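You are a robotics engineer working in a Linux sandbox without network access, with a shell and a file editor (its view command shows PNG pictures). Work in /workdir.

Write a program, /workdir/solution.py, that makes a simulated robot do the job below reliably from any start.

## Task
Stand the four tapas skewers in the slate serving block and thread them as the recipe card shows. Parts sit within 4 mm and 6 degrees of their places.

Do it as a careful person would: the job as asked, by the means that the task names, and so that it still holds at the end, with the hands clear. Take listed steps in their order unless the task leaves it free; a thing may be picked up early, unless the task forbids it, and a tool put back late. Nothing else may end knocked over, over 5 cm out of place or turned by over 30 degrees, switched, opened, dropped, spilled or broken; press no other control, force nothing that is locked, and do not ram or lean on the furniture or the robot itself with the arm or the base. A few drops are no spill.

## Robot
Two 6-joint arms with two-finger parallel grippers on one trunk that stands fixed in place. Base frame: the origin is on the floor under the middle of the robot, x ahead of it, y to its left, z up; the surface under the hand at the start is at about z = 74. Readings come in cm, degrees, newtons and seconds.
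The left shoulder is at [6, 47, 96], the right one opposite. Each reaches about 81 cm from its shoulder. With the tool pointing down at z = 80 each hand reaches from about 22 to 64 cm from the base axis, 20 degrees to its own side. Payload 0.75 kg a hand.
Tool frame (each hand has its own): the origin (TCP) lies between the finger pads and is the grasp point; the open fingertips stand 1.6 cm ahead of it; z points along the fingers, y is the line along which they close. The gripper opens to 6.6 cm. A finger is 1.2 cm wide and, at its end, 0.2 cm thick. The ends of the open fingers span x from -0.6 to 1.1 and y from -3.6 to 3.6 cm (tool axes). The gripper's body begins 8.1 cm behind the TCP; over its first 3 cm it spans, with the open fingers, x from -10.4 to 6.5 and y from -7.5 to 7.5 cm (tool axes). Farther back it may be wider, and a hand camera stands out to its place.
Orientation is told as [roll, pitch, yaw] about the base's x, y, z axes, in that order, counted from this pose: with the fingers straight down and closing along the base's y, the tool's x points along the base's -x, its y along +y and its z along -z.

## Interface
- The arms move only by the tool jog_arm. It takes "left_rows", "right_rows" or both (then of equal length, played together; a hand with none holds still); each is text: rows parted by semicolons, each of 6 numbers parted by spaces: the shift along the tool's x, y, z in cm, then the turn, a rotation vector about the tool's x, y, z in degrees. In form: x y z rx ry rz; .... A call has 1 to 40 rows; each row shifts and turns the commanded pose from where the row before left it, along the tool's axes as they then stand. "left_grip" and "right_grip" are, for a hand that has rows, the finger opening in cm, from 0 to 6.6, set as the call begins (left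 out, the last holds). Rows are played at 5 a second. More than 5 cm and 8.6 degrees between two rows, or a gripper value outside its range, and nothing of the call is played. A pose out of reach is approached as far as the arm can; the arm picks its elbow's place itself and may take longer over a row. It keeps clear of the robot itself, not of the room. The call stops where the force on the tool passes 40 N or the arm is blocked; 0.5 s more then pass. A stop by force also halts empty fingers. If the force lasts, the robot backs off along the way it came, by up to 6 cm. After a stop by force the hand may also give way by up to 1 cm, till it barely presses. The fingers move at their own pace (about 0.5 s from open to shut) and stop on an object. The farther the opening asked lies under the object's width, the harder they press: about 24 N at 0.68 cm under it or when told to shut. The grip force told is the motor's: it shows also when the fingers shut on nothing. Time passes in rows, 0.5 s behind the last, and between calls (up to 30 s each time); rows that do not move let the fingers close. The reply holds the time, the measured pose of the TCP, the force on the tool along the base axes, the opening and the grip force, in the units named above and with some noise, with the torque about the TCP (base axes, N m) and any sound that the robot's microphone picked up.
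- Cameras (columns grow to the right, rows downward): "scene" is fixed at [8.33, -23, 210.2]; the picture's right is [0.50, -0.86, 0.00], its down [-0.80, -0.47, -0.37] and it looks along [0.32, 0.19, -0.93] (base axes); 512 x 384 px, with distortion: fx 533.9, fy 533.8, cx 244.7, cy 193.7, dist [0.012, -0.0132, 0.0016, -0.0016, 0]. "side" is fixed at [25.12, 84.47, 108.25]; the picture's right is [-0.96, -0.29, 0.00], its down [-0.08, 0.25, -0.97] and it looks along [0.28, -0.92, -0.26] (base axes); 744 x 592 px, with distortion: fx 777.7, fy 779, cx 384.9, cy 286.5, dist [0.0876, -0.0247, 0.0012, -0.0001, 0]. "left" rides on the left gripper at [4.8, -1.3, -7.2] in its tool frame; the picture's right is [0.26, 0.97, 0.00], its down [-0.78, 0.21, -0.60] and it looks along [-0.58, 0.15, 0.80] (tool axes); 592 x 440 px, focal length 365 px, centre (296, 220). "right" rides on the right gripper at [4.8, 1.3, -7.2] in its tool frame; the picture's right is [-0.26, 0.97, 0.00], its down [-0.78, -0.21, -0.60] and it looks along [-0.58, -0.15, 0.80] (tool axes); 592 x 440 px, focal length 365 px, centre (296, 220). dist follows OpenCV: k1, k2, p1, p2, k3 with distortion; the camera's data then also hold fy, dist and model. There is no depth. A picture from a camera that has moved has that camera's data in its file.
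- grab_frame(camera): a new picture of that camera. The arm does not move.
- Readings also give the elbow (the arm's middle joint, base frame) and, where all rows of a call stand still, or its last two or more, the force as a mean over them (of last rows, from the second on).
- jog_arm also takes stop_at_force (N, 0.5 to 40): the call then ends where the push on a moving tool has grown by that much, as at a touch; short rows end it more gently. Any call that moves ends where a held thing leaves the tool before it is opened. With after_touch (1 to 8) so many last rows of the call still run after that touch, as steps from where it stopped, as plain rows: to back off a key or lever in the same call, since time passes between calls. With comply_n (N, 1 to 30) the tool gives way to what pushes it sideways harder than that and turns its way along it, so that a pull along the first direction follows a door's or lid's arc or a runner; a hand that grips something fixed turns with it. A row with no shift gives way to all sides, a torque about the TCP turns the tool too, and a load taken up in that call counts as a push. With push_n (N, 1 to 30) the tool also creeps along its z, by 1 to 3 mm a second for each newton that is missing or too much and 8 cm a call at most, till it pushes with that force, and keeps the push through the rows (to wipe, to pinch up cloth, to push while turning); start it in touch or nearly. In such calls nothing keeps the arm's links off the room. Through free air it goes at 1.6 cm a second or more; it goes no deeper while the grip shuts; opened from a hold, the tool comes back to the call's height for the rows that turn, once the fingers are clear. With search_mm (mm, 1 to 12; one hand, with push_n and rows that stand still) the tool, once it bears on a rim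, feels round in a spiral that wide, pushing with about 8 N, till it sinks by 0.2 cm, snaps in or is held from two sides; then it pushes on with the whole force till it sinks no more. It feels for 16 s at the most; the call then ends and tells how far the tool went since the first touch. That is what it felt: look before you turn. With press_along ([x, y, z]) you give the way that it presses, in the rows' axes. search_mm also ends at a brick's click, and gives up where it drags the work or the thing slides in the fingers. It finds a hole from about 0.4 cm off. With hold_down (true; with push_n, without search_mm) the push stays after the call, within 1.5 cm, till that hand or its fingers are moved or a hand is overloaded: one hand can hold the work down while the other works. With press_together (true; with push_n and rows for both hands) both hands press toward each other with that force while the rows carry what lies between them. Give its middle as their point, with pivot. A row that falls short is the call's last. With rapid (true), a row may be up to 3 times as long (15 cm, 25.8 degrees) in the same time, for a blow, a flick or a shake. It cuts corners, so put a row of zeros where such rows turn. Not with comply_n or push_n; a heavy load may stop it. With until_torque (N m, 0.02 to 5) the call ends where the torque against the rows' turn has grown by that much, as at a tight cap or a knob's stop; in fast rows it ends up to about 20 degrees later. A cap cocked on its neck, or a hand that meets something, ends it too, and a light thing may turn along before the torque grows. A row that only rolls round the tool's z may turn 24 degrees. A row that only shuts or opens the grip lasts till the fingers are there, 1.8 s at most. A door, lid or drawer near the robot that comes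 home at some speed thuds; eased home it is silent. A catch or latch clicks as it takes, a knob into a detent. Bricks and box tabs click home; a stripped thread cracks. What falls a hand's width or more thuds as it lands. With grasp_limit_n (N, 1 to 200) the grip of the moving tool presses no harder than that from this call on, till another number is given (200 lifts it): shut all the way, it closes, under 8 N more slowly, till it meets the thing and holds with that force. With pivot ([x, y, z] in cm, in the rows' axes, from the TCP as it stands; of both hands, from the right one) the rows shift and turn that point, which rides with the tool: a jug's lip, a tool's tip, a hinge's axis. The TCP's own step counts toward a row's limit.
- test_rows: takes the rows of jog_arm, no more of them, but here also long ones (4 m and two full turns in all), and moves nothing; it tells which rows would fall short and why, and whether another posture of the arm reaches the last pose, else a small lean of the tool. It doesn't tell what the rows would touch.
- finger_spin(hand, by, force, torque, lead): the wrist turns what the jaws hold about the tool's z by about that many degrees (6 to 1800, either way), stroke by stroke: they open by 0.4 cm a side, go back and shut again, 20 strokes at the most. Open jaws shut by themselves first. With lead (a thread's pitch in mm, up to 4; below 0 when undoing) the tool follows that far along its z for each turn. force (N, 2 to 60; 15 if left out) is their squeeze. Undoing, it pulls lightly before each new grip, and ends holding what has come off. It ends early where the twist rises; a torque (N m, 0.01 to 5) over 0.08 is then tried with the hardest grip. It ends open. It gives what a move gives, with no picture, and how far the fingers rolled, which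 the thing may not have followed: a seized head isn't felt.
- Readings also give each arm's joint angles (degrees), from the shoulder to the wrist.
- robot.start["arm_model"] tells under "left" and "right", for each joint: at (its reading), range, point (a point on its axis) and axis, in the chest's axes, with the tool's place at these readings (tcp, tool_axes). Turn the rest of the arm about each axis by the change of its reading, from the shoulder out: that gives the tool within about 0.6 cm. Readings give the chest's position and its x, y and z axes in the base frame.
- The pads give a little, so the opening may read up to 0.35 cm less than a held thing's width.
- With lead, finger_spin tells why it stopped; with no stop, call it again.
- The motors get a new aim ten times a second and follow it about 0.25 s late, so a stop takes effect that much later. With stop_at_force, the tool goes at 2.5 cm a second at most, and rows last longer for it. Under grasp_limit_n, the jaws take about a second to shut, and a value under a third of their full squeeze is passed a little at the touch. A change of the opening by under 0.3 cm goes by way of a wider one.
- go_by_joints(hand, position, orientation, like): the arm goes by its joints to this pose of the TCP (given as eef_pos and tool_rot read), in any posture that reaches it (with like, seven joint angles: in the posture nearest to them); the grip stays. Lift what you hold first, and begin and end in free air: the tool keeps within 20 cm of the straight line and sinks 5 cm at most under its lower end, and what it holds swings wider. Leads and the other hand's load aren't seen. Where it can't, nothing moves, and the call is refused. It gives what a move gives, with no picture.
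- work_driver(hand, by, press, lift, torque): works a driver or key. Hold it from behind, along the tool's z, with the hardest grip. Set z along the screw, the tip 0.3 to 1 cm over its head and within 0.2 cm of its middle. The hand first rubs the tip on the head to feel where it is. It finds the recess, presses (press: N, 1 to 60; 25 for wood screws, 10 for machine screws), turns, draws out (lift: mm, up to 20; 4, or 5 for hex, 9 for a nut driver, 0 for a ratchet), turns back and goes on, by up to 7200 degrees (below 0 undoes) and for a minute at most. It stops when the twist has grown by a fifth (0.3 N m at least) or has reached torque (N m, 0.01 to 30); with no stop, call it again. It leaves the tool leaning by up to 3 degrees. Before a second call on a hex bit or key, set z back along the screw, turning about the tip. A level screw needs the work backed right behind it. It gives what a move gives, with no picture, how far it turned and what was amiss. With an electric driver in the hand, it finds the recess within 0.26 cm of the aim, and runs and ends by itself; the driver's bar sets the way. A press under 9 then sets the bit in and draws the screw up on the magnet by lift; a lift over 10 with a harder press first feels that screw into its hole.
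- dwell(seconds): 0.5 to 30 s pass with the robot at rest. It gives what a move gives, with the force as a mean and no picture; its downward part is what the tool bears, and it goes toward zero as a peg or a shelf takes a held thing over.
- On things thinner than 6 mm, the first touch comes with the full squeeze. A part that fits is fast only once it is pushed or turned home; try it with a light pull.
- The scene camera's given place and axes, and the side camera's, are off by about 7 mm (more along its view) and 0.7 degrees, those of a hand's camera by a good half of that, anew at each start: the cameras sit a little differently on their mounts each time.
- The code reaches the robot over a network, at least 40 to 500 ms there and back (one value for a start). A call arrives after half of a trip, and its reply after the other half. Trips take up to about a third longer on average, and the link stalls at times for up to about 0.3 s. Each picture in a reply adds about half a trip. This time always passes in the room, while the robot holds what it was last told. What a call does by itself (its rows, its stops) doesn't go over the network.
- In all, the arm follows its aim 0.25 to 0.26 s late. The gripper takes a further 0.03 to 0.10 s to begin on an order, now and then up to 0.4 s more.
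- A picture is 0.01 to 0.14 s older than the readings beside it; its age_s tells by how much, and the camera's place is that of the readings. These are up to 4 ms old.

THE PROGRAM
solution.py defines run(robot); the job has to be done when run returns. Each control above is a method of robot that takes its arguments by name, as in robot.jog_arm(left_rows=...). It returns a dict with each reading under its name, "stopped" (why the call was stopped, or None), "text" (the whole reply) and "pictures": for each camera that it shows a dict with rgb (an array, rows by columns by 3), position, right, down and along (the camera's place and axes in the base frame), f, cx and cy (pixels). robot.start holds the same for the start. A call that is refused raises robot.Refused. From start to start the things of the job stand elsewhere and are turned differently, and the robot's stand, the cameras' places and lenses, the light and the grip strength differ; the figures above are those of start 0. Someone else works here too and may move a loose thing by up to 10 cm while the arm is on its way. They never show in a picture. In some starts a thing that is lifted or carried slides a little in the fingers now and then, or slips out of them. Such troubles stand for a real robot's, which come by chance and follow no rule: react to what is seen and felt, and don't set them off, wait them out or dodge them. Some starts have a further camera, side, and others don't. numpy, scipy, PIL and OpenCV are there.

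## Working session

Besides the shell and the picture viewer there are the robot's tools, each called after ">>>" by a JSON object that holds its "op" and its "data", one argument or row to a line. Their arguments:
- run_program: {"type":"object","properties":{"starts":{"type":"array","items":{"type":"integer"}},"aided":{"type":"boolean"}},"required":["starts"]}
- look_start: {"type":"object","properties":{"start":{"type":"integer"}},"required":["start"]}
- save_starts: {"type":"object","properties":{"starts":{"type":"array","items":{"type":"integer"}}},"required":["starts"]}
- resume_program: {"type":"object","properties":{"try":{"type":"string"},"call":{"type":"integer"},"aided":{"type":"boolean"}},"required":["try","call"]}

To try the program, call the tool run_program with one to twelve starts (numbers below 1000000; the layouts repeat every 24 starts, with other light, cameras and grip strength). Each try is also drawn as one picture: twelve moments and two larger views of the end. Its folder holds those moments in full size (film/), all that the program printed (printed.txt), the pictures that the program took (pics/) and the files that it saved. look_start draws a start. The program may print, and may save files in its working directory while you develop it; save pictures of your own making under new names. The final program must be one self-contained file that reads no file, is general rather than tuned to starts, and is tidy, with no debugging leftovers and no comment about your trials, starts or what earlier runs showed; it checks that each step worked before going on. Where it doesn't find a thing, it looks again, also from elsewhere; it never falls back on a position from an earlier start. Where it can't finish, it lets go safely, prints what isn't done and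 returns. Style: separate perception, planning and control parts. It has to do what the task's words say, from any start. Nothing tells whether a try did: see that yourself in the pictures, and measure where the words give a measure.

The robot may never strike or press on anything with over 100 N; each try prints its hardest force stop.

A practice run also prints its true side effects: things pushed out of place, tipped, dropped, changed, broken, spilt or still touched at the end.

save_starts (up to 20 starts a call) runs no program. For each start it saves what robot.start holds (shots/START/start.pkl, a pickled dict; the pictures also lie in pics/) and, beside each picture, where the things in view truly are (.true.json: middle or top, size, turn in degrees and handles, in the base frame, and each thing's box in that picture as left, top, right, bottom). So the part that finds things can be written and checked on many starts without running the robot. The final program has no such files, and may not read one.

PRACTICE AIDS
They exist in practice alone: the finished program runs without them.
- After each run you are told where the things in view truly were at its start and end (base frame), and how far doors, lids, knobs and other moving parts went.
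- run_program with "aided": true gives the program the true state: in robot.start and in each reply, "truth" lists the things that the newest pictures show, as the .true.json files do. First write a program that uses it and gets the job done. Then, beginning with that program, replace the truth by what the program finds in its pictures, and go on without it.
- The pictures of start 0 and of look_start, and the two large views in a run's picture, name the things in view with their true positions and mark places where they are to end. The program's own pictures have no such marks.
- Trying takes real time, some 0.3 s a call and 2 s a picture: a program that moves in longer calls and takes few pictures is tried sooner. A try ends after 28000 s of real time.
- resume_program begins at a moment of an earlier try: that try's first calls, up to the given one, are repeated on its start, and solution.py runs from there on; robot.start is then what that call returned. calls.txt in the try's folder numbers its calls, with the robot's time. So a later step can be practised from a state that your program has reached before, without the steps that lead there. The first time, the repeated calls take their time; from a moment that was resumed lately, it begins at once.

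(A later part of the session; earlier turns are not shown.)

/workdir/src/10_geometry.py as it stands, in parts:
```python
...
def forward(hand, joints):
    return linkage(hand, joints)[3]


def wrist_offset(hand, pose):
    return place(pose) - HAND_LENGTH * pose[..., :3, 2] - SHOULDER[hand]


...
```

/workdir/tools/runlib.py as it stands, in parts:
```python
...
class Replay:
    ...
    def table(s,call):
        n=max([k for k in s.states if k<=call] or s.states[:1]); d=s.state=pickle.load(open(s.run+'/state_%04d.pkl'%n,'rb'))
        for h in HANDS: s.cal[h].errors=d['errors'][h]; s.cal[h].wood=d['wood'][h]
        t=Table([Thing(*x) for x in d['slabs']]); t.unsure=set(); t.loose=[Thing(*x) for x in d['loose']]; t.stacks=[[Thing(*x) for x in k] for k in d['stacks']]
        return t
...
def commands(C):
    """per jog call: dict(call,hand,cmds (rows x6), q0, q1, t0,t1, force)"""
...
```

```bash
cd /workdir; cat > tools/_a.py <<'EOF'
from runlib import *
R=Replay('027_start50304'); R.table(293)
for c in commands(R.C):
    if 311<=c['call']<=323 or 329<=c['call']<=342:
        q=c['q1']; cmd=c['cmds'][-1]; h=c['hand']
        print(c['call'],'cmd',np.degrees(cmd),'got',np.degrees(q),'span cmd %.2f got %.2f'%(np.linalg.norm(wrist_offset(h,forward(h,cmd))),np.linalg.norm(wrist_offset(h,forward(h,q)))),'robot',R.C[c['call']][2][h+'_joint angles'][3])
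EOF
./py tools/_a.py; sed -n '/^def backward/,/^def gravity/p' src/10_geometry.py; grep -E "===" runs/022_start87/notes.txt | sed -n '9,30p' | cut -c1-120
```

```text
312 cmd [ 44.76  56.01 -54.32 -12.65  40.57  18.33] got [ 44.39  59.45 -55.78 -11.71  41.53  17.35] span cmd 59.21 got 59.37 robot 33.9
313 cmd [ 44.69  58.29 -55.63 -12.11  40.77  18.12] got [ 44.38  59.51 -55.62 -11.63  41.18  17.58] span cmd 59.35 got 59.35 robot 34.2
314 cmd [ 44.52  57.25 -55.43 -12.1   41.67  18.12] got [ 44.24  59.54 -55.76 -11.28  41.74  17.15] span cmd 59.33 got 59.37 robot 34.2
315 cmd [ 44.5   57.27 -55.56 -11.92  41.94  18.01] got [ 44.25  59.45 -56.73 -11.51  43.19  17.41] span cmd 59.35 got 59.47 robot 33.1
316 cmd [ 44.67  57.27 -56.66 -11.92  42.3   18.01] got [ 44.36  59.59 -57.83 -11.58  43.34  17.74] span cmd 59.46 got 59.58 robot 32.2
317 cmd [ 44.58  57.3  -57.55 -11.92  43.22  18.01] got [ 44.39  59.61 -59.   -11.57  44.19  17.72] span cmd 59.55 got 59.69 robot 31.0
318 cmd [ 44.55  57.32 -58.68 -11.92  44.2   18.01] got [ 44.39  59.57 -59.8  -11.35  45.23  17.38] span cmd 59.66 got 59.76 robot 30.1
319 cmd [ 44.5   57.32 -59.58 -11.92  44.87  18.01] got [ 44.38  59.61 -61.95 -11.02  46.47  17.03] span cmd 59.74 got 59.93 robot 27.9
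320 cmd [ 44.46  57.32 -61.62 -11.8   46.58  17.89] got [ 44.42  59.55 -64.14 -11.42  48.62  17.47] span cmd 59.91 got 60.09 robot 25.5
321 cmd [ 44.78  57.32 -63.93 -11.79  48.27  17.89] got [ 44.47  59.73 -66.89 -11.3   50.05  17.34] span cmd 60.08 got 60.26 robot 22.6
322 cmd [ 44.65  64.61 -66.73 -11.8   49.22  17.89] got [ 44.45  66.05 -67.98 -11.6   49.42  17.6 ] span cmd 60.25 got 60.32 robot 21.9
323 cmd [ 44.34  55.68 -55.45 -11.83  41.85  17.67] got [ 44.34  59.72 -58.36 -11.25  43.9   16.94] span cmd 59.33 got 59.63 robot 31.7
330 cmd [ 44.36  54.85 -53.8  -12.5   39.91  18.82] got [ 44.2   58.93 -56.76 -12.35  42.04  18.29] span cmd 59.15 got 59.47 robot 33.0
331 cmd [ 44.34  58.81 -56.61 -11.92  41.11  18.02] got [ 44.2   60.2  -57.5  -11.62  42.07  17.77] span cmd 59.46 got 59.54 robot 32.2
332 cmd [ 44.5   57.91 -56.93 -11.9   42.96  18.02] got [ 44.22  60.33 -58.52 -11.56  44.02  17.65] span cmd 59.49 got 59.64 robot 31.5
333 cmd [ 44.64  58.04 -58.24 -11.9   43.87  17.97] got [ 44.34  60.52 -61.25 -11.31  46.04  17.33] span cmd 59.62 got 59.88 robot 29.0
334 cmd [ 44.68  58.23 -60.93 -11.82  46.09  17.81] got [ 44.47  60.59 -63.63 -11.23  47.96  17.16] span cmd 59.85 got 60.06 robot 26.3
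335 cmd [ 44.56  58.29 -63.34 -11.79  47.93  17.72] got [ 44.48  60.86 -66.18 -11.47  49.81  17.38] span cmd 60.04 got 60.22 robot 23.5
336 cmd [ 44.76  58.56 -65.89 -11.78  49.8   17.72] got [ 44.5   61.92 -70.66 -11.3   53.04  16.96] span cmd 60.20 got 60.43 robot 19.7
337 cmd [ 44.87  59.62 -70.43 -11.78  52.79  17.63] got [ 44.63  62.5  -73.15 -11.25  54.43  16.84] span cmd 60.42 got 60.51 robot 15.8
338 cmd [ 44.84  60.21 -72.9  -11.79  54.31  17.57] got [ 44.63  62.54 -73.24 -11.24  54.48  16.83] span cmd 60.51 got 60.51 robot 15.8
339 cmd [ 44.86  60.24 -72.99 -11.79  54.82  17.56] got [ 44.64  62.44 -72.68 -11.48  54.89  17.14] span cmd 60.51 got 60.50 robot 17.1
340 cmd [ 44.82  67.27 -73.06 -11.79  54.25  17.56] got [ 44.62  69.14 -70.51 -12.01  52.84  17.77] span cmd 60.51 got 60.43 robot 19.2
342 cmd [ 44.38  57.51 -51.63 -13.61  35.68  19.94] got [ 44.34  61.23 -52.81 -12.84  36.55  19.16] span cmd 58.89 got 59.04 robot 37.3
def backward(hand, pose):
    """Joint angles (elbow up) for a tool pose; the arm is stretched where it is out of reach."""
    wrist = wrist_offset(hand, pose)
    span, upper = np.linalg.norm(wrist, axis=-1), np.linalg.norm(UPPER_ARM)
    waist = heading_of(wrist)
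    rise = np.arcsin(wrist[..., 2] / span)
    at_shoulder = np.arccos(np.clip((upper**2 + span**2 - FOREARM**2) / (2 * upper * span), -1, 1))
    at_wrist = np.arccos(np.clip((FOREARM**2 + span**2 - upper**2) / (2 * FOREARM * span), -1, 1))
    shoulder = np.arctan2(UPPER_ARM[2], UPPER_ARM[0]) - rise - at_shoulder
    droop = at_wrist - rise
    rest = np.swapaxes(about(2, waist) @ about(1, droop), -1, -2) @ axes(pose) @ LINK_TO_TOOL.T
    return np.stack([waist, shoulder, droop - shoulder, np.arctan2(rest[..., 1, 0], -rest[..., 2, 0]),
                     np.arccos(np.clip(rest[..., 0, 0], -1, 1)), np.arctan2(rest[..., 0, 1], rest[..., 0, 2])], -1)


def gravity_load(hand, joints):
308 === right gherkin [ 38.1  -33.38  74.91] t1 h0 -> [26.   0.  74.9] cost 10.5 lean 5 drop 0.0 open 4.0
330 === left gherkin [26.    0.01 74.9 ] t0 h0 -> 3 cost 13.6 lean 50 drop 3.5 open 4.0
362 === right gherkin [ 62.28 -36.78  74.9 ] t0 h0 -> [26.   0.  74.9] cost 10.6 lean 5 drop 0.0 open 4.0
384 === left gherkin [26.08  0.14 74.91] t0 h0 -> 1 cost 3.6 lean 20 drop 0.0 open 4.0
421 === left chorizo [35.23 25.25 74.67] t1 h0 -> 2 cost 7.5 lean 35 drop 1.4 open 4.6
452 === left chorizo [39.   11.89 74.67] t1 h0 -> 0 cost 1.1 lean 5 drop 0.0 open 4.6
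484 === right onion [ 43.69 -24.79  76.17] t2 h0 -> 3 cost 15.6 lean 55 drop 2.5 open 3.8
497 === right onion [ 43.64 -24.94  76.49] t0 h0 -> 1 cost 10.0 lean 55 drop 1.5 open 2.1
517 === right onion [ 64.5  -29.98  74.97] t2 h0 -> [26.    0.   74.95] cost 20.6 lean 15 drop 0.0 open 3.8
537 === left onion [26.04 -0.08 74.95] t0 h0 -> 3 cost 14.6 lean 55 drop 3.6 open 3.8
570 === left manchego [57.06 45.85 75.01] t1 h59 -> 2 cost 5.1 lean 35 drop 0.0 open 3.7
603 === left manchego [49.3  47.24 75.01] t1 h85 -> 0 cost 1.1 lean 10 drop 0.0 open 3.7
638 === left tomato [36.87 -9.89 75.2 ] t0 h0 -> 3 cost 11.7 lean 55 drop 1.3 open 4.4
675 === left olive [62.99 23.85 75.2 ] t0 h0 -> 2 cost 4.0 lean 35 drop 0.0 open 3.6
705 === right tomato [ 39.22 -19.05  75.22] t1 h0 -> [ 26.  -14.   75.2] cost 8.7 lean 0 drop 0.0 open 4.4
726 === left tomato [ 26.08 -13.92  75.21] t1 h0 -> 1 cost 1.8 lean 25 drop 0.0 open 4.4
761 === left olive [36.7  33.31 75.21] t0 h0 -> 0 cost 1.2 lean 5 drop 0.0 open 3.6
807 === right skewer [52.87 14.21 78.42] t1 h0
814 === right skewer [57.2  10.14 78.45] t0 h0
820 === right skewer [61.52  6.   78.42] t0 h0
826 === right skewer [65.84  1.68 78.47] t1 h0
```

```bash
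cd /workdir; ls; ls src; wc -l src/*; cat src/50_arm.py
```

```text
dev
keep
pics
py
runs
shots
solution.py
src
start0
tools
view
10_geometry.py
20_models.py
30_views.py
32_fitting.py
35_calibration.py
36_close.py
38_finding.py
39_table.py
40_room.py
42_looks.py
45_grasps.py
47_plan.py
50_arm.py
60_job.py
   219 src/10_geometry.py
   162 src/20_models.py
   201 src/30_views.py
    95 src/32_fitting.py
   141 src/35_calibration.py
    81 src/36_close.py
   331 src/38_finding.py
   130 src/39_table.py
   139 src/40_room.py
    94 src/42_looks.py
   146 src/45_grasps.py
   216 src/47_plan.py
   158 src/50_arm.py
   534 src/60_job.py
  2647 total


# =============================================================================
# Control: one arm
# =============================================================================

GRIP_FORCE = 20.0


class Setback(Exception):
    """A step did not go as planned; the things have to be looked at again."""


class Rethink(Exception):
    """A thing lies or sits otherwise than a move was planned for; the move has to be planned anew."""


class Arm:
    """Moves an arm to true tool poses, leading each joint by what it sags and what its friction holds back."""

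    SAG = np.radians([0.0, 1.5, 0.75, 0.0, 0.1, 0.0])
    FRICTION = np.radians([0.2, 0.2, 0.5, 0.15, 0.3, 0.22])
    LOADED_FRICTION = np.radians([0.0, 0.85, 0.05, 0.0, 0.0, 0.0])
    SLACK, CREEPING_SLACK = np.radians(0.04), np.radians([0.03, 0.1, 0.08, 0.08, 0.08, 0.08])

    def __init__(self, robot, hand):
        self.robot, self.hand = robot, hand
        self.read(robot.start)
        mount = inverse(forward(hand, self.joints)) @ camera_pose(robot.start["pictures"][hand])
        self.calibration = Calibration(hand, mount, View(robot.start["pictures"][hand]))
        self.load, self.way_out, self.parked = None, None, False
        self.sense = np.zeros(6)
        self.surplus = np.zeros((2, 6))
        self.command = self.joints - self.lag(self.joints, self.sense)

    def read(self, reply):
        self.joints = backward(self.hand, pose_from_reading(reply[self.hand + "_eef_pos"], reply[self.hand + "_tool_rot"]))
        self.opening = min(reply[self.hand + "_grip_width"], WIDEST)

    def call(self, control, **arguments):
        try:
            reply = control(**arguments)
        except self.robot.Refused as refusal:
            raise Setback(f"the {self.hand} arm refused a move: {refusal}") from refusal
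        self.read(reply)
        self.parked = False
        if reply["stopped"]:
            self.command = self.joints - self.lag(self.joints, self.sense)
            raise Setback(f"the {self.hand} arm was stopped: {reply['stopped']}")

    @property
    def tool(self):
        return self.calibration.tool(self.joints)

    def lag(self, joints, sense):
        """By how much joints rest beyond their commands, after moving in a sense from -1 to 1."""
        load = gravity_load(self.hand, joints)
        learnt = 0.5 * ((1 - sense) * self.surplus[0] + (1 + sense) * self.surplus[1])
        return self.SAG * load - (self.FRICTION + self.LOADED_FRICTION * np.abs(load)) * sense + learnt

    def jump(self, tool):
        """Goes to a pose in free air by the robot's own way, which also ties the command to a known pose."""
        joints = self.calibration.joints_for(tool)
        asked = forward(self.hand, joints)
        self.sense = np.sign(joints - self.joints)
        self.call(self.robot.go_by_joints, hand=self.hand, position=place(asked).tolist(),
                  orientation=reading_angles(asked).tolist())
        self.command = joints

    def rows_to(self, commands):
        """The rows of jog_arm that lead through joint commands, none of them too long."""
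        rows = []
        for command in commands:
            distance, angle = gap(forward(self.hand, self.command), forward(self.hand, command))
            count = int(max(distance / 4.6, angle / np.radians(7.8))) + 1
            poses = forward(self.hand, np.linspace(self.command, command, count + 1))
            steps = twist_of(inverse(poses[:-1]) @ poses[1:])
            rows += [[*step[3:], *np.degrees(step[:3])] for step in steps]
            self.command = command
        return rows

    def play(self, rows, **options):
        for first in range(0, len(rows), 40):
            text = "; ".join(" ".join(f"{value:.5f}" for value in row) for row in rows[first:first + 40])
            self.call(self.robot.jog_arm, **{self.hand + "_rows": text}, **options)

    def follow(self, path, rest=2, free=True, slack=SLACK, **options):
        """Passes through joint readings, one a row. In free air, what is left over at the end is learnt."""
        commands, before = [], self.joints
        for joints in path:
            self.sense = np.clip(self.sense + (joints - before) / slack, -1.0, 1.0)
            commands.append(joints - self.lag(joints, self.sense))
            before = joints
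        self.play(self.rows_to(commands) + [[0.0] * 6] * rest, **options)
        distance, angle = gap(forward(self.hand, self.joints), forward(self.hand, path[-1]))
        if distance > 3.5 or angle > np.radians(7.0):
            self.command = self.joints - self.lag(self.joints, self.sense)
            raise Setback(f"the {self.hand} arm fell short of its way")
        if free:
            share = np.array([1 - self.sense, 1 + self.sense]) / (1 + self.sense**2)
            self.surplus = np.clip(self.surplus + share * (self.joints - path[-1]), -0.015, 0.015)

    def travel(self, path, **options):
        """Follows a finely spaced route at travelling speed, starting and ending gently."""
        count = len(path)
        rows = int(count / 3.0) + 3
        progress = np.cumsum(np.minimum(np.minimum(np.arange(1, rows + 1), np.arange(rows, 0, -1)), 3.0))
        self.follow(path[np.maximum(np.round(progress / progress[-1] * count).astype(int) - 1, 0)], **options)

    def glide(self, tool, step=1.0, **options):
        self.follow(straight(self.calibration, self.tool, tool, step), **options)

    def locate(self, point, joints=None):
        """Where a point of the tool is, or would be at other joint readings."""
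        return carry(self.calibration.tool(self.joints if joints is None else joints), point[None])[0]

    def creep(self, joints, free=True):
        """Goes a short way, with the joints that need not move resting in the middle of their friction."""
        rows = 1 + int(gap(self.tool, self.calibration.tool(joints))[0] / 0.5)
        self.sense = np.zeros(6)
        self.follow(np.linspace(self.joints, joints, rows + 1)[1:], free=free, slack=self.CREEPING_SLACK)

    def sink(self, point, height, free=True):
        """Takes a point of the tool to a height by the shoulder alone, whose arc is steep and does not waver."""
        self.creep(sinking(self.calibration, self.joints, point, height), free)

    def aim(self, point, target):
        """Sets the other joints so that sinking will take a point of the tool to a target, keeping above it."""
        for _ in range(8):
            if np.linalg.norm(self.locate(point, sinking(self.calibration, self.joints, point, target[2])) - target) < 0.05:
                return
            joints = creeping(self.calibration, self.joints, point, target)
            joints[1] = min(self.joints[1], sinking(self.calibration, joints, point, target[2] + 0.45)[1])
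            self.creep(joints)

    def fingers_at(self, opening):
        return {self.hand + "_grip": float(np.clip(opening, 0.0, WIDEST))}

    def wait(self, rows, **options):
        self.play([[0.0] * 6] * rows, **options)

    def grip(self, opening=0.0):
        self.wait(7, grasp_limit_n=GRIP_FORCE, **self.fingers_at(opening))

    def release(self, width):
        self.load = None
        self.wait(4, **self.fingers_at(width + RELEASE + 0.1))

    def holds_load(self):
        return self.load is not None and abs(self.opening - pressed_width(self.load)) < 0.5

    def carrying(self, pose, height=0.0):
        """The tool pose that has the load at a height above a pose."""
        return shifted(pose @ inverse(self.load.pose), height * UP)

    def look(self):
        picture = self.robot.grab_frame(camera=self.hand)["pictures"][self.hand]
        return self.calibration.view(picture, self.joints, self.opening)
```

```bash
cd /workdir; cat src/60_job.py
```

```text
# =============================================================================
# Control: moving about and looking
# =============================================================================

PARKED = {"left": frame((25.0, 42.0, 104.0), TOOL_DOWN), "right": frame((25.0, -42.0, 104.0), TOOL_DOWN)}
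OVER_ALL, ABOVE_SKEWERS = 95.0, 87.5


class Workplace:
    """The two arms and the table, with the means to get about and to keep the table's state known."""

    def __init__(self, robot):
        self.robot, self.table = robot, None
        self.arms = {hand: Arm(robot, hand) for hand in HANDS}
        self.calibrations = {hand: arm.calibration for hand, arm in self.arms.items()}
        self.random = np.random.default_rng(0)

    def other(self, arm):
        return next(other for other in self.arms.values() if other is not arm)

    def travel(self, arm, tool, room, opening=None):
        options = {} if opening is None else arm.fingers_at(opening)
        path = route(arm.calibration, room, arm.tool, tool, opening or arm.opening, arm.load)
        if path is None:
            raise Setback(f"the {arm.hand} arm found no free way")
        arm.way_out = None
        arm.travel(path, **options)
        if arm.load and not arm.holds_load():
            raise Setback(f"the {arm.load.name} slipped out")

    def park(self, arm):
        if not arm.parked:
            self.travel(arm, PARKED[arm.hand], Room(self.table.things()))
            arm.parked = True

    def go(self, arm, tool, room, opening=None):
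        self.park(self.other(arm))
        self.travel(arm, tool, room, opening)

    def look(self, arm):
        view, other = arm.look(), self.other(arm)
        view.screens += arm_bodies(other.hand, other.joints, other.opening)
        return view

    def look_past_load(self, arm):
        view = self.look(arm)
        if arm.load:
            view.screens += Thing(arm.load.name, view.tool @ arm.load.pose).bodies()
        return view

    def look_from_near(self, arm, tool, points, room, apart_from=(), opening=None):
        """A view of some points from a vantage near a tool pose, as a list that is empty if there is none."""
        there = vantage(arm.calibration, room, tool, points, opening or arm.opening, arm.load, apart_from, self.random)
        if there is None:
            return []
        self.go(arm, there, room, opening)
        return [self.look_past_load(arm)]

    def come_looking(self, arm, tool, points, room, count, opening=None):
        """Goes to a tool pose by way of some vantages. Returns their views of some points."""
        views = []
        for _ in range(count):
            eyes = [place(view.pose) for view in views] + [place(tool @ arm.calibration.mount())]
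            views += self.look_from_near(arm, tool, points, room, eyes, opening)
        self.go(arm, tool, room, opening)
        return views

    def tour(self, tools):
        """Views from tool poses high over the table, given by hand."""
        room, views = Room(self.table.things(), ABOVE_SKEWERS), {hand: [] for hand in HANDS}
        for arm in sorted(self.arms.values(), key=lambda arm: arm.parked):
            for tool in in_order(arm.calibration, tools[arm.hand], arm.joints):
                if place(arm.tool)[2] < OVER_ALL - 3.0:
                    self.go(arm, raised(arm.hand, arm.tool, OVER_ALL), Room(self.table.things()))
                if route(arm.calibration, room, arm.tool, tool, WIDEST, arm.load) is not None:
                    self.go(arm, tool, room, None if arm.load else WIDEST)
                    views[arm.hand].append(self.look_past_load(arm))
        return views

    def survey(self, points, views=()):
        """Looks at some points from several sides, beyond what some views show, and updates the table."""
        points = points[~covered(points, self.table.slabs, ("card",), 0.0)]
        wanted = np.full(len(points), 2.5)
        for hand, view in views:
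            wanted = np.maximum(wanted - worth(self.calibrations[hand], view.tool[None], points)[0], 0.0)
        room = Room(self.table.things(), ABOVE_SKEWERS)
        more = self.tour(covering_poses(self.calibrations, room, points, wanted, self.random))
        views = [view for _, view in views] + more["left"] + more["right"]
        if views:
            self.table.update(views)

    def survey_all(self, views=()):
        self.survey(spots_around(np.array([45.0, -5.0, TABLE]), 62.0), views)

    def overview(self):
        """The fixed camera's view, with the arms out of the way."""
        for arm in self.arms.values():
            if not arm.parked:
                arm.jump(raised(arm.hand, arm.tool, 104.0))
                arm.jump(PARKED[arm.hand])
                arm.parked = True
        view = View(self.robot.grab_frame(camera="scene")["pictures"]["scene"])
        view.screens = [body for arm in self.arms.values() for body in arm_bodies(arm.hand, arm.joints, WIDEST)]
        view.wood = table_tone([view])
        return view

    def set_up(self):
        """Finds the block, calibrates both arms on it and finds everything else."""
        for attempt in range(5):
            scene = [self.overview()]
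            block = Thing("block", slab_guesses(scene, "block", 3)[attempt // 2])
            self.table = Table([block, find_card(scene)] + [Thing(name, pose) for name, count in (("rack", 1), ("board", 2))
                                                            for pose in slab_guesses(scene, name, count)])
            room = Room(self.table.things(), ABOVE_SKEWERS)
            views = self.tour({hand: calibration_poses(self.calibrations[hand], room, block, self.random) for hand in HANDS})
            if min(calibrate(self.calibrations, block, views).values()) > 0.7:
                break
        else:
            raise Setback("the serving block was not found")
        if block.pose[1, 0] > 0.0:
            block.pose = block.pose @ frame(rotation=about(2, np.pi))
        self.survey_all([(hand, view) for hand in HANDS for view in views[hand]])

    def withdraw(self, arm):
        """Takes a hand out of whatever it was doing, and notes if it has lost its load."""
        if arm.parked and not arm.load:
            return
        arm.wait(3)
        if not arm.holds_load():
            width = pressed_width(arm.load) if arm.load else arm.opening
            self.table.held = None if arm.load else self.table.held
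            arm.release(max(width, arm.opening))
        if arm.way_out is not None:
            way_out, arm.way_out = arm.way_out, None
            arm.glide(way_out, 0.7, free=False)
        arm.glide(raised(arm.hand, arm.tool, OVER_ALL), 2.0, free=False)
        arm.jump(arm.tool)

    def take_stock(self, spots):
        """Looks round some spots, and all over the table if something is missing then."""
        for arm in self.arms.values():
            self.withdraw(arm)
        self.survey(np.concatenate([spots_around(spot, 10.0) for spot in spots]))
        for _ in range(2):
            if self.table.missing():
                self.survey_all()


# =============================================================================
# Control: picking things up and putting them in place
# =============================================================================

# Where to aim, try after try, along and across the camera's line of sight, in steps that suit a peg or a bore.
AIMS = np.array([(0.0, 0.0), (0.0, 0.0), (-1.0, 0.0), (1.0, 0.0), (0.0, 1.0), (0.0, -1.0)])
PEG_AIM, BORE_AIM = 0.13, 0.28
CROSSING = 0.85


def skin_points(thing):
    return carry(thing.pose, thing.shape.parts[0].corners[::5])


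def shaft_points(skewer):
    return carry(skewer.pose, np.outer([4.0, 6.0, 8.0, SKEWER_TIP], UP))


class Handling:
    """One move of one thing by one arm."""

    def __init__(self, workplace, move):
        self.workplace, self.table, self.arm = workplace, workplace.table, workplace.arms[move.hand]
        self.thing, self.pick, self.berth, self.way = move.thing, move.pick, move.berth, move.way

    def fetch(self):
        """Goes to the thing, closes in on it by sight, grips it and lifts it."""
        workplace, arm, thing, pick = self.workplace, self.arm, self.thing, self.pick
        hover, planned = backed(pick.tool, BACK_OFF), copy.copy(thing)
        views = workplace.come_looking(arm, hover, skin_points(thing), Room(self.table.things()), 1, pick.opening)
        views.append(workplace.look(arm))
        self.recognise(views, planned)
        arm.way_out = hover
        for distance in (3.0, 0.3):
            arm.glide(backed(following(pick.tool, planned, thing), distance), 0.8, free=distance > 1.0)
            views.append(workplace.look(arm))
            self.track(views)
        arm.glide(following(pick.tool, planned, thing), 0.3, free=False)
        arm.grip()
        arm.load = Thing(thing.name, inverse(arm.tool) @ thing.pose)
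        self.table.take(thing)
        if not arm.holds_load():
            raise Setback(f"the fingers did not get hold of the {thing.name}")
        arm.way_out = shifted(arm.tool, 3.5 * UP)
        arm.glide(arm.way_out, 0.7)
        self.check_grip()

    def recognise(self, views, planned):
        """Makes sure that the thing is there, and lies as the pick was planned for."""
        thing = self.thing
        found = self.table.follow(thing, views, self.table.around(thing))
        if found.merit < LIKELY:
            raise Setback(f"the {thing.name} is not where it was")
        thing.pose = found.thing.pose
        if (gap(thing.pose, planned.pose)[0] > 1.0 or abs(tilt_of(thing.pose) - tilt_of(planned.pose)) > np.radians(14)
                or is_lying(thing) != is_lying(planned)
                or is_lying(thing) and abs(thing.pose[:3, 2] @ planned.pose[:3, 2]) < np.cos(np.radians(20))):
            raise Rethink

    def track(self, views):
        """Refines the thing's pose, having made sure that the newest view still shows it there."""
        thing, bodies = self.thing, self.table.around(self.thing)
        turns = (3.0, 3.0) if is_lying(thing) else (1.0, 3.0 * (thing.name == "manchego"))
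        if fit(thing, views[-1:], leeway(*turns, 0.2, 0.1), 0.3, bodies).edges < LIKELY:
            raise Setback(f"the {thing.name} has moved")
        thing.pose = fit(thing, views, leeway(*turns, 0.3, 0.2), 0.3, bodies).pose

    def check_grip(self):
        """Looks how the load sits in the fingers. Returns the view, and whether the load has slid."""
        arm = self.arm
        if not arm.holds_load():
            raise Setback(f"the {self.thing.name} slipped out")
        view = self.workplace.look(arm)
        found = fit_held(arm.load, view)
        if found.merit < LIKELY:
            raise Setback(f"the {self.thing.name} cannot be made out between the fingers")
        distance, angle = gap(arm.load.pose, found.thing.pose)
        arm.load = found.thing
        view.screens += Thing(arm.load.name, view.tool @ arm.load.pose).bodies()
        return view, distance > 0.35 or angle > np.radians(6.0)

    def deliver(self):
        """Takes the load into its berth, lets go and checks that it sits there."""
        arm = self.arm
        if self.berth.hole is None:
            self.set_down()
        else:
            self.mate()
        self.table.put(self.way.pose, self.berth.hole)
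        arm.release(arm.opening)
        arm.glide(arm.way_out, 0.8)
        self.check_seated()

    def bring_over(self, points, count):
        """Carries the load to where its way into the berth begins. Returns views of some points there."""
        arm, berth = self.arm, self.berth
        for _ in range(3):
            self.way = placings(arm.calibration, self.thing.name, [arm.load.pose], berth)[0]
            if self.way is None:
                raise Rethink
            views = self.workplace.come_looking(arm, arm.carrying(self.way.pose, berth.entry), points, berth.room, count)
            view, slid = self.check_grip()
            if not slid:
                return views + [view]
        raise Setback(f"the {self.thing.name} keeps sliding in the fingers")

    def set_down(self):
        arm = self.arm
        self.bring_over(None, 0)
        arm.way_out = arm.tool
        arm.glide(arm.carrying(self.way.pose, 1.0), 0.6)
        arm.glide(arm.carrying(self.way.pose, 0.1 + self.way.drop), 0.3, free=False)

    def mate(self):
        """Sets a skewer's peg into its hole, or threads a piece on its skewer; after a miss it aims anew."""
        arm, stack = self.arm, self.table.stacks[self.berth.hole]
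        for aim in AIMS:
            if stack:
                views = self.bring_over(shaft_points(stack[0]), 2)
                if len(stack) > 1 and self.table.confirm(stack[-1], views, fit_seated) is False:
                    raise Setback(f"the {stack[-1].name} that has to go first is not on the skewer")
                mouth, middle = self.find_tip(stack[0], views)
            else:
                rim = ring(0.8, -COLLAR_TOP, 6) + place(self.berth.pose)
                mouth = middle = self.find_hole(self.bring_over(rim, 2))
            sight = heading_of(mouth - place(arm.tool @ arm.calibration.mount()))
            offset = about(2, sight)[:, :2] @ aim * (BORE_AIM if stack else PEG_AIM)
            if self.enter(mouth + offset) and not self.check_grip()[1]:
                return self.slide_home(mouth + offset, middle + offset)
            print(f"The {self.thing.name} did not go straight into place; trying again.")
            arm.glide(arm.way_out, 0.6, free=False)
        raise Setback(f"the {self.thing.name} does not go into its place")

    def find_hole(self, views):
        """The middle of the hole's mouth, as the newest views show it."""
        block = self.table.block
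        found = fit(block, views, leeway(0.3, 0.5, 0.3, 0.2), 0.5, self.table.around(block), trusting_last(views))
        hole = np.array([[BLOCK_HOLES[self.berth.hole], 0.0, block.shape.half[2]]])
        if found.edges < SLAB_EDGES or np.linalg.norm(carry(found.pose, hole) - carry(block.pose, hole)) > 0.9:
            raise Setback("the block is not where it was")
        return carry(found.pose, hole)[0]

    def find_tip(self, skewer, views):
        """Where a skewer's tip is, as the newest views show it, and where it would be with the skewer upright."""
        found = fit_standing(skewer, views, self.table.around(skewer), trusting_last(views))
        if found.edges < LIKELY:
            raise Setback("a skewer is not where it was")
        skewer.pose = found.pose
        tip = along_axis(skewer, SKEWER_TIP)
        leans = is_crooked(skewer, self.table.block)
        return tip, carry(righting(skewer, self.table.block), tip[None])[0] if leans else tip

    def pointing(self, spot):
        """The tool pose that has the load turned as in its berth, with its lower end at a spot."""
        return self.arm.carrying(frame(spot - self.thing.shape.corners[:, 2].min() * UP, axes(self.way.pose)))

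    def enter(self, mouth):
        """Takes the load's lower end a little way past a mouth or a tip. Returns whether nothing held it up."""
        arm, level = self.arm, self.pointing(mouth)
        end, arm.way_out = carry(inverse(level), mouth[None])[0], shifted(level, ENTRY * UP)
        start = sinking(arm.calibration, arm.calibration.joints_for(level), end, mouth[2] + ENTRY)
        arm.glide(arm.calibration.tool(start), 0.5)
        arm.sink(end, mouth[2] + 0.8)
        arm.aim(end, mouth + 0.15 * UP)
        arm.sink(end, mouth[2] - CROSSING, free=False)
        return arm.locate(end)[2] < mouth[2] - 0.3

    def slide_home(self, mouth, middle):
        """Takes the load down as far as the hand can follow it, drawing a leaning skewer upright on the way."""
        arm, depth = self.arm, self.berth.entry - ENTRY - self.way.drop - 0.25
        depths = np.linspace(CROSSING, depth, int((depth - CROSSING) / 2.0) + 2)[1:]
        beyond = 0.25 * unit((middle - mouth) * [1.0, 1.0, 0.0])
        arm.way_out = self.pointing(middle + ENTRY * UP)
        for number, down in enumerate(depths):
            tool = self.pointing(middle + beyond * (number == 0) - down * UP)
            arm.glide(tool, 0.4, free=down < depths[-1])
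            if place(arm.tool)[2] - place(tool)[2] > 0.5:
                arm.glide(tool, 0.4, free=False)
            if place(arm.tool)[2] - place(tool)[2] > 0.8:
                raise Setback(f"the {self.thing.name} stuck on its way down")

    def check_seated(self):
        """Makes sure, from a second side if need be, that the thing is where it was put."""
        thing, views = self.thing, []
        check = self.table.follow if self.berth.hole is None else fit_seated
        for least in (SURE, LIKELY):
            views += self.workplace.look_from_near(self.arm, self.arm.tool, skin_points(thing), Room(self.table.things()),
                                                   [place(view.pose) for view in views])
            found = check(thing, views, self.table.around(thing)) if views else Find(0.0, thing)
            if found.merit > least:
                thing.pose = found.thing.pose
                return
        raise Setback(f"the {thing.name} is not seen in its place")


def trusting_last(views):
    """Slack for the cameras of some views, where it is the last one that the hand will move on from."""
    return np.append(np.full(len(views) - 1, 0.05), 0.0)


def set_right(workplace, part):
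    """Looks closely at a skewer or a cube in the block and sets it right if it is crooked. Returns whether it was."""
    table, planned = workplace.table, handle_of(part)
    options = pick_options(workplace.calibrations, table.things(), planned)
    hand, pick = min(((hand, pick) for hand in options for pick in options[hand]), key=lambda option: option[1].cost,
                     default=(None, None))
    if pick is None:
        return False
    arm, hover = workplace.arms[hand], backed(pick.tool, BACK_OFF)
    points = shaft_points(part) if part.name == "skewer" else skin_points(part)
    views = workplace.come_looking(arm, hover, points, Room(table.things()), 2, pick.opening) + [workplace.look(arm)]
    found = fit_seated(part, views, table.around(part))
    if found.merit < LIKELY:
        raise Setback(f"a {part.name} in the block cannot be made out")
    part.pose = found.thing.pose
    if not is_crooked(part, table.block):
        return False
    handle, motion = handle_of(part), righting(part, table.block)
    tool, arm.way_out = following(pick.tool, planned, handle), hover
    for distance, step in ((2.5, 0.8), (1.0, 0.5), (0.0, 0.3)):
        arm.glide(backed(tool, distance), step, free=distance > 0.0)
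    held = place(inverse(arm.tool) @ handle.pose) * [1.0, 0.0, 1.0]
    arm.grip(0.1)
    if part.name == "skewer":
        for _ in range(2):
            arm.creep(creeping(arm.calibration, arm.joints, held, place(motion @ handle.pose)))
    else:
        arm.glide(motion @ arm.tool, 0.5, free=False)
    part.pose = motion @ part.pose
    arm.release(arm.opening + 0.6)
    arm.glide(backed(arm.tool, BACK_OFF), 0.7)
    return True


def lay_down(workplace, arm):
    """Lets go of a load just above a free spot, however it sits in the hand. Returns that spot."""
    table = workplace.table
    tool = laying_down(arm.calibration, table, arm.load, arm.tool)
    if tool is None:
        raise Setback(f"there is no place to put the {arm.load.name} down")
    workplace.go(arm, shifted(tool, 3.0 * UP), Room(table.things()))
    arm.way_out = arm.tool
    arm.glide(tool, 0.5, free=False)
    table.held = None
    arm.release(arm.opening)
    arm.glide(arm.way_out, 0.8)
    return place(tool)


# =============================================================================
# The job
# =============================================================================

# Pictures that leave nothing to reckon with are a setback like any other.
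TROUBLES = (Setback, ValueError, IndexError)


class Job:
    """Makes move after move, and looks at things again after each setback, until the block is seen complete."""

    def __init__(self, workplace):
        self.workplace, self.table = workplace, workplace.table
        self.doubts, self.upright = [], []
        self.idle_rounds = self.troubles_in_hand = 0
        self.rightings = Counter()

    def work(self):
        setbacks = 0
        for _ in range(120):
            try:
                if self.doubts:
                    self.workplace.take_stock(self.doubts)
                self.doubts = []
                if not self.step():
                    return
                self.doubts = []
            except Rethink:
                self.doubts = []
            except TROUBLES as setback:
                print(f"Setback: {setback}.")
                self.doubts = self.doubts or [place(self.table.block.pose)]
                self.troubles_in_hand += self.table.held is not None
                setbacks += 1
                if setbacks > 20:
                    return

    def step(self):
        """Does what needs doing next. Returns whether there may be more to do."""
        table = self.table
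        if not table.held:
            self.troubles_in_hand = 0
            for stack in table.stacks:
                if len(stack) > 1 and is_crooked(stack[-1], table.block) and self.set_right(stack[-1]):
                    self.workplace.take_stock(self.doubts)
                    return True
        return self.advance() if table.open_holes() else not self.finish()

    def set_right(self, part):
        """Has a part set right unless that was tried often enough. Returns whether the part was moved."""
        self.rightings[part] += 1
        self.doubts = [place(part.pose)]
        return self.rightings[part] <= 4 and set_right(self.workplace, part)

    def advance(self):
        """Makes the next move, or looks all over the table if there is none. Returns whether to go on."""
        workplace, table = self.workplace, self.table
        holder = next((arm for arm in workplace.arms.values() if arm.load), None)
        holding = holder and {holder.hand: [Pick(0.0, holder.tool, holder.load.pose, holder.opening)]}
        move = next_move(workplace.calibrations, table, holding) if self.troubles_in_hand < 2 else None
        if move is None and holder:
            workplace.take_stock([lay_down(workplace, holder)])
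        elif move is None:
            self.idle_rounds += 1
            if self.idle_rounds > 3:
                return False
            workplace.survey_all()
        else:
            self.make(move)
        return True

    def make(self, move):
        handling = Handling(self.workplace, move)
        try:
            if not self.table.held:
                self.doubts = [place(move.thing.pose)]
                handling.fetch()
            self.doubts = [place(move.berth.pose)]
            self.upright = []
            handling.deliver()
        except Setback:
            move.thing.failed_picks.append(move.pick.tool)
            raise

    def finish(self):
        """Looks the block over and straightens what is crooked. Returns whether all was in order."""
        table = self.table
        self.workplace.take_stock([along_axis(stack[0], 4.0) for stack in table.stacks])
        if table.open_holes():
            return False
        moved = False
        for stack in table.stacks:
            if stack[0] not in self.upright:
                if self.set_right(stack[0]):
                    moved = True
                else:
                    self.upright.append(stack[0])
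        return not moved and not any(self.set_right(part) for stack in table.stacks for part in stack[1:]
                                     if is_crooked(part, table.block))


def clear_away(workplace):
    """Puts down what a hand still holds and takes both hands out of the way."""
    for _ in range(3):
        try:
            for arm in workplace.arms.values():
                workplace.withdraw(arm)
                if arm.load:
                    lay_down(workplace, arm)
            for arm in workplace.arms.values():
                workplace.park(arm)
            return
        except TROUBLES as setback:
            print(f"Setback while clearing away: {setback}.")
    print("NOT DONE: the hands are not clear.")


def report(table):
    for hole in range(len(BLOCK_HOLES)):
        stack = table.stacks[hole] if table else []
        faults = ([f"it lacks the {layer[hole]}" for layer in RECIPE[len(stack):]]
                  + [f"the {part.name} is crooked" for part in stack if is_crooked(part, table.block)])
        print(f"Hole {hole + 1}: " + (f"NOT DONE, {', '.join(faults)}." if faults else "done."))


def run(robot):
    workplace = Workplace(robot)
    try:
        workplace.set_up()
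        Job(workplace).work()
    except TROUBLES as setback:
        print(f"Giving up: {setback}.")
    if workplace.table:
        clear_away(workplace)
    report(workplace.table)
```

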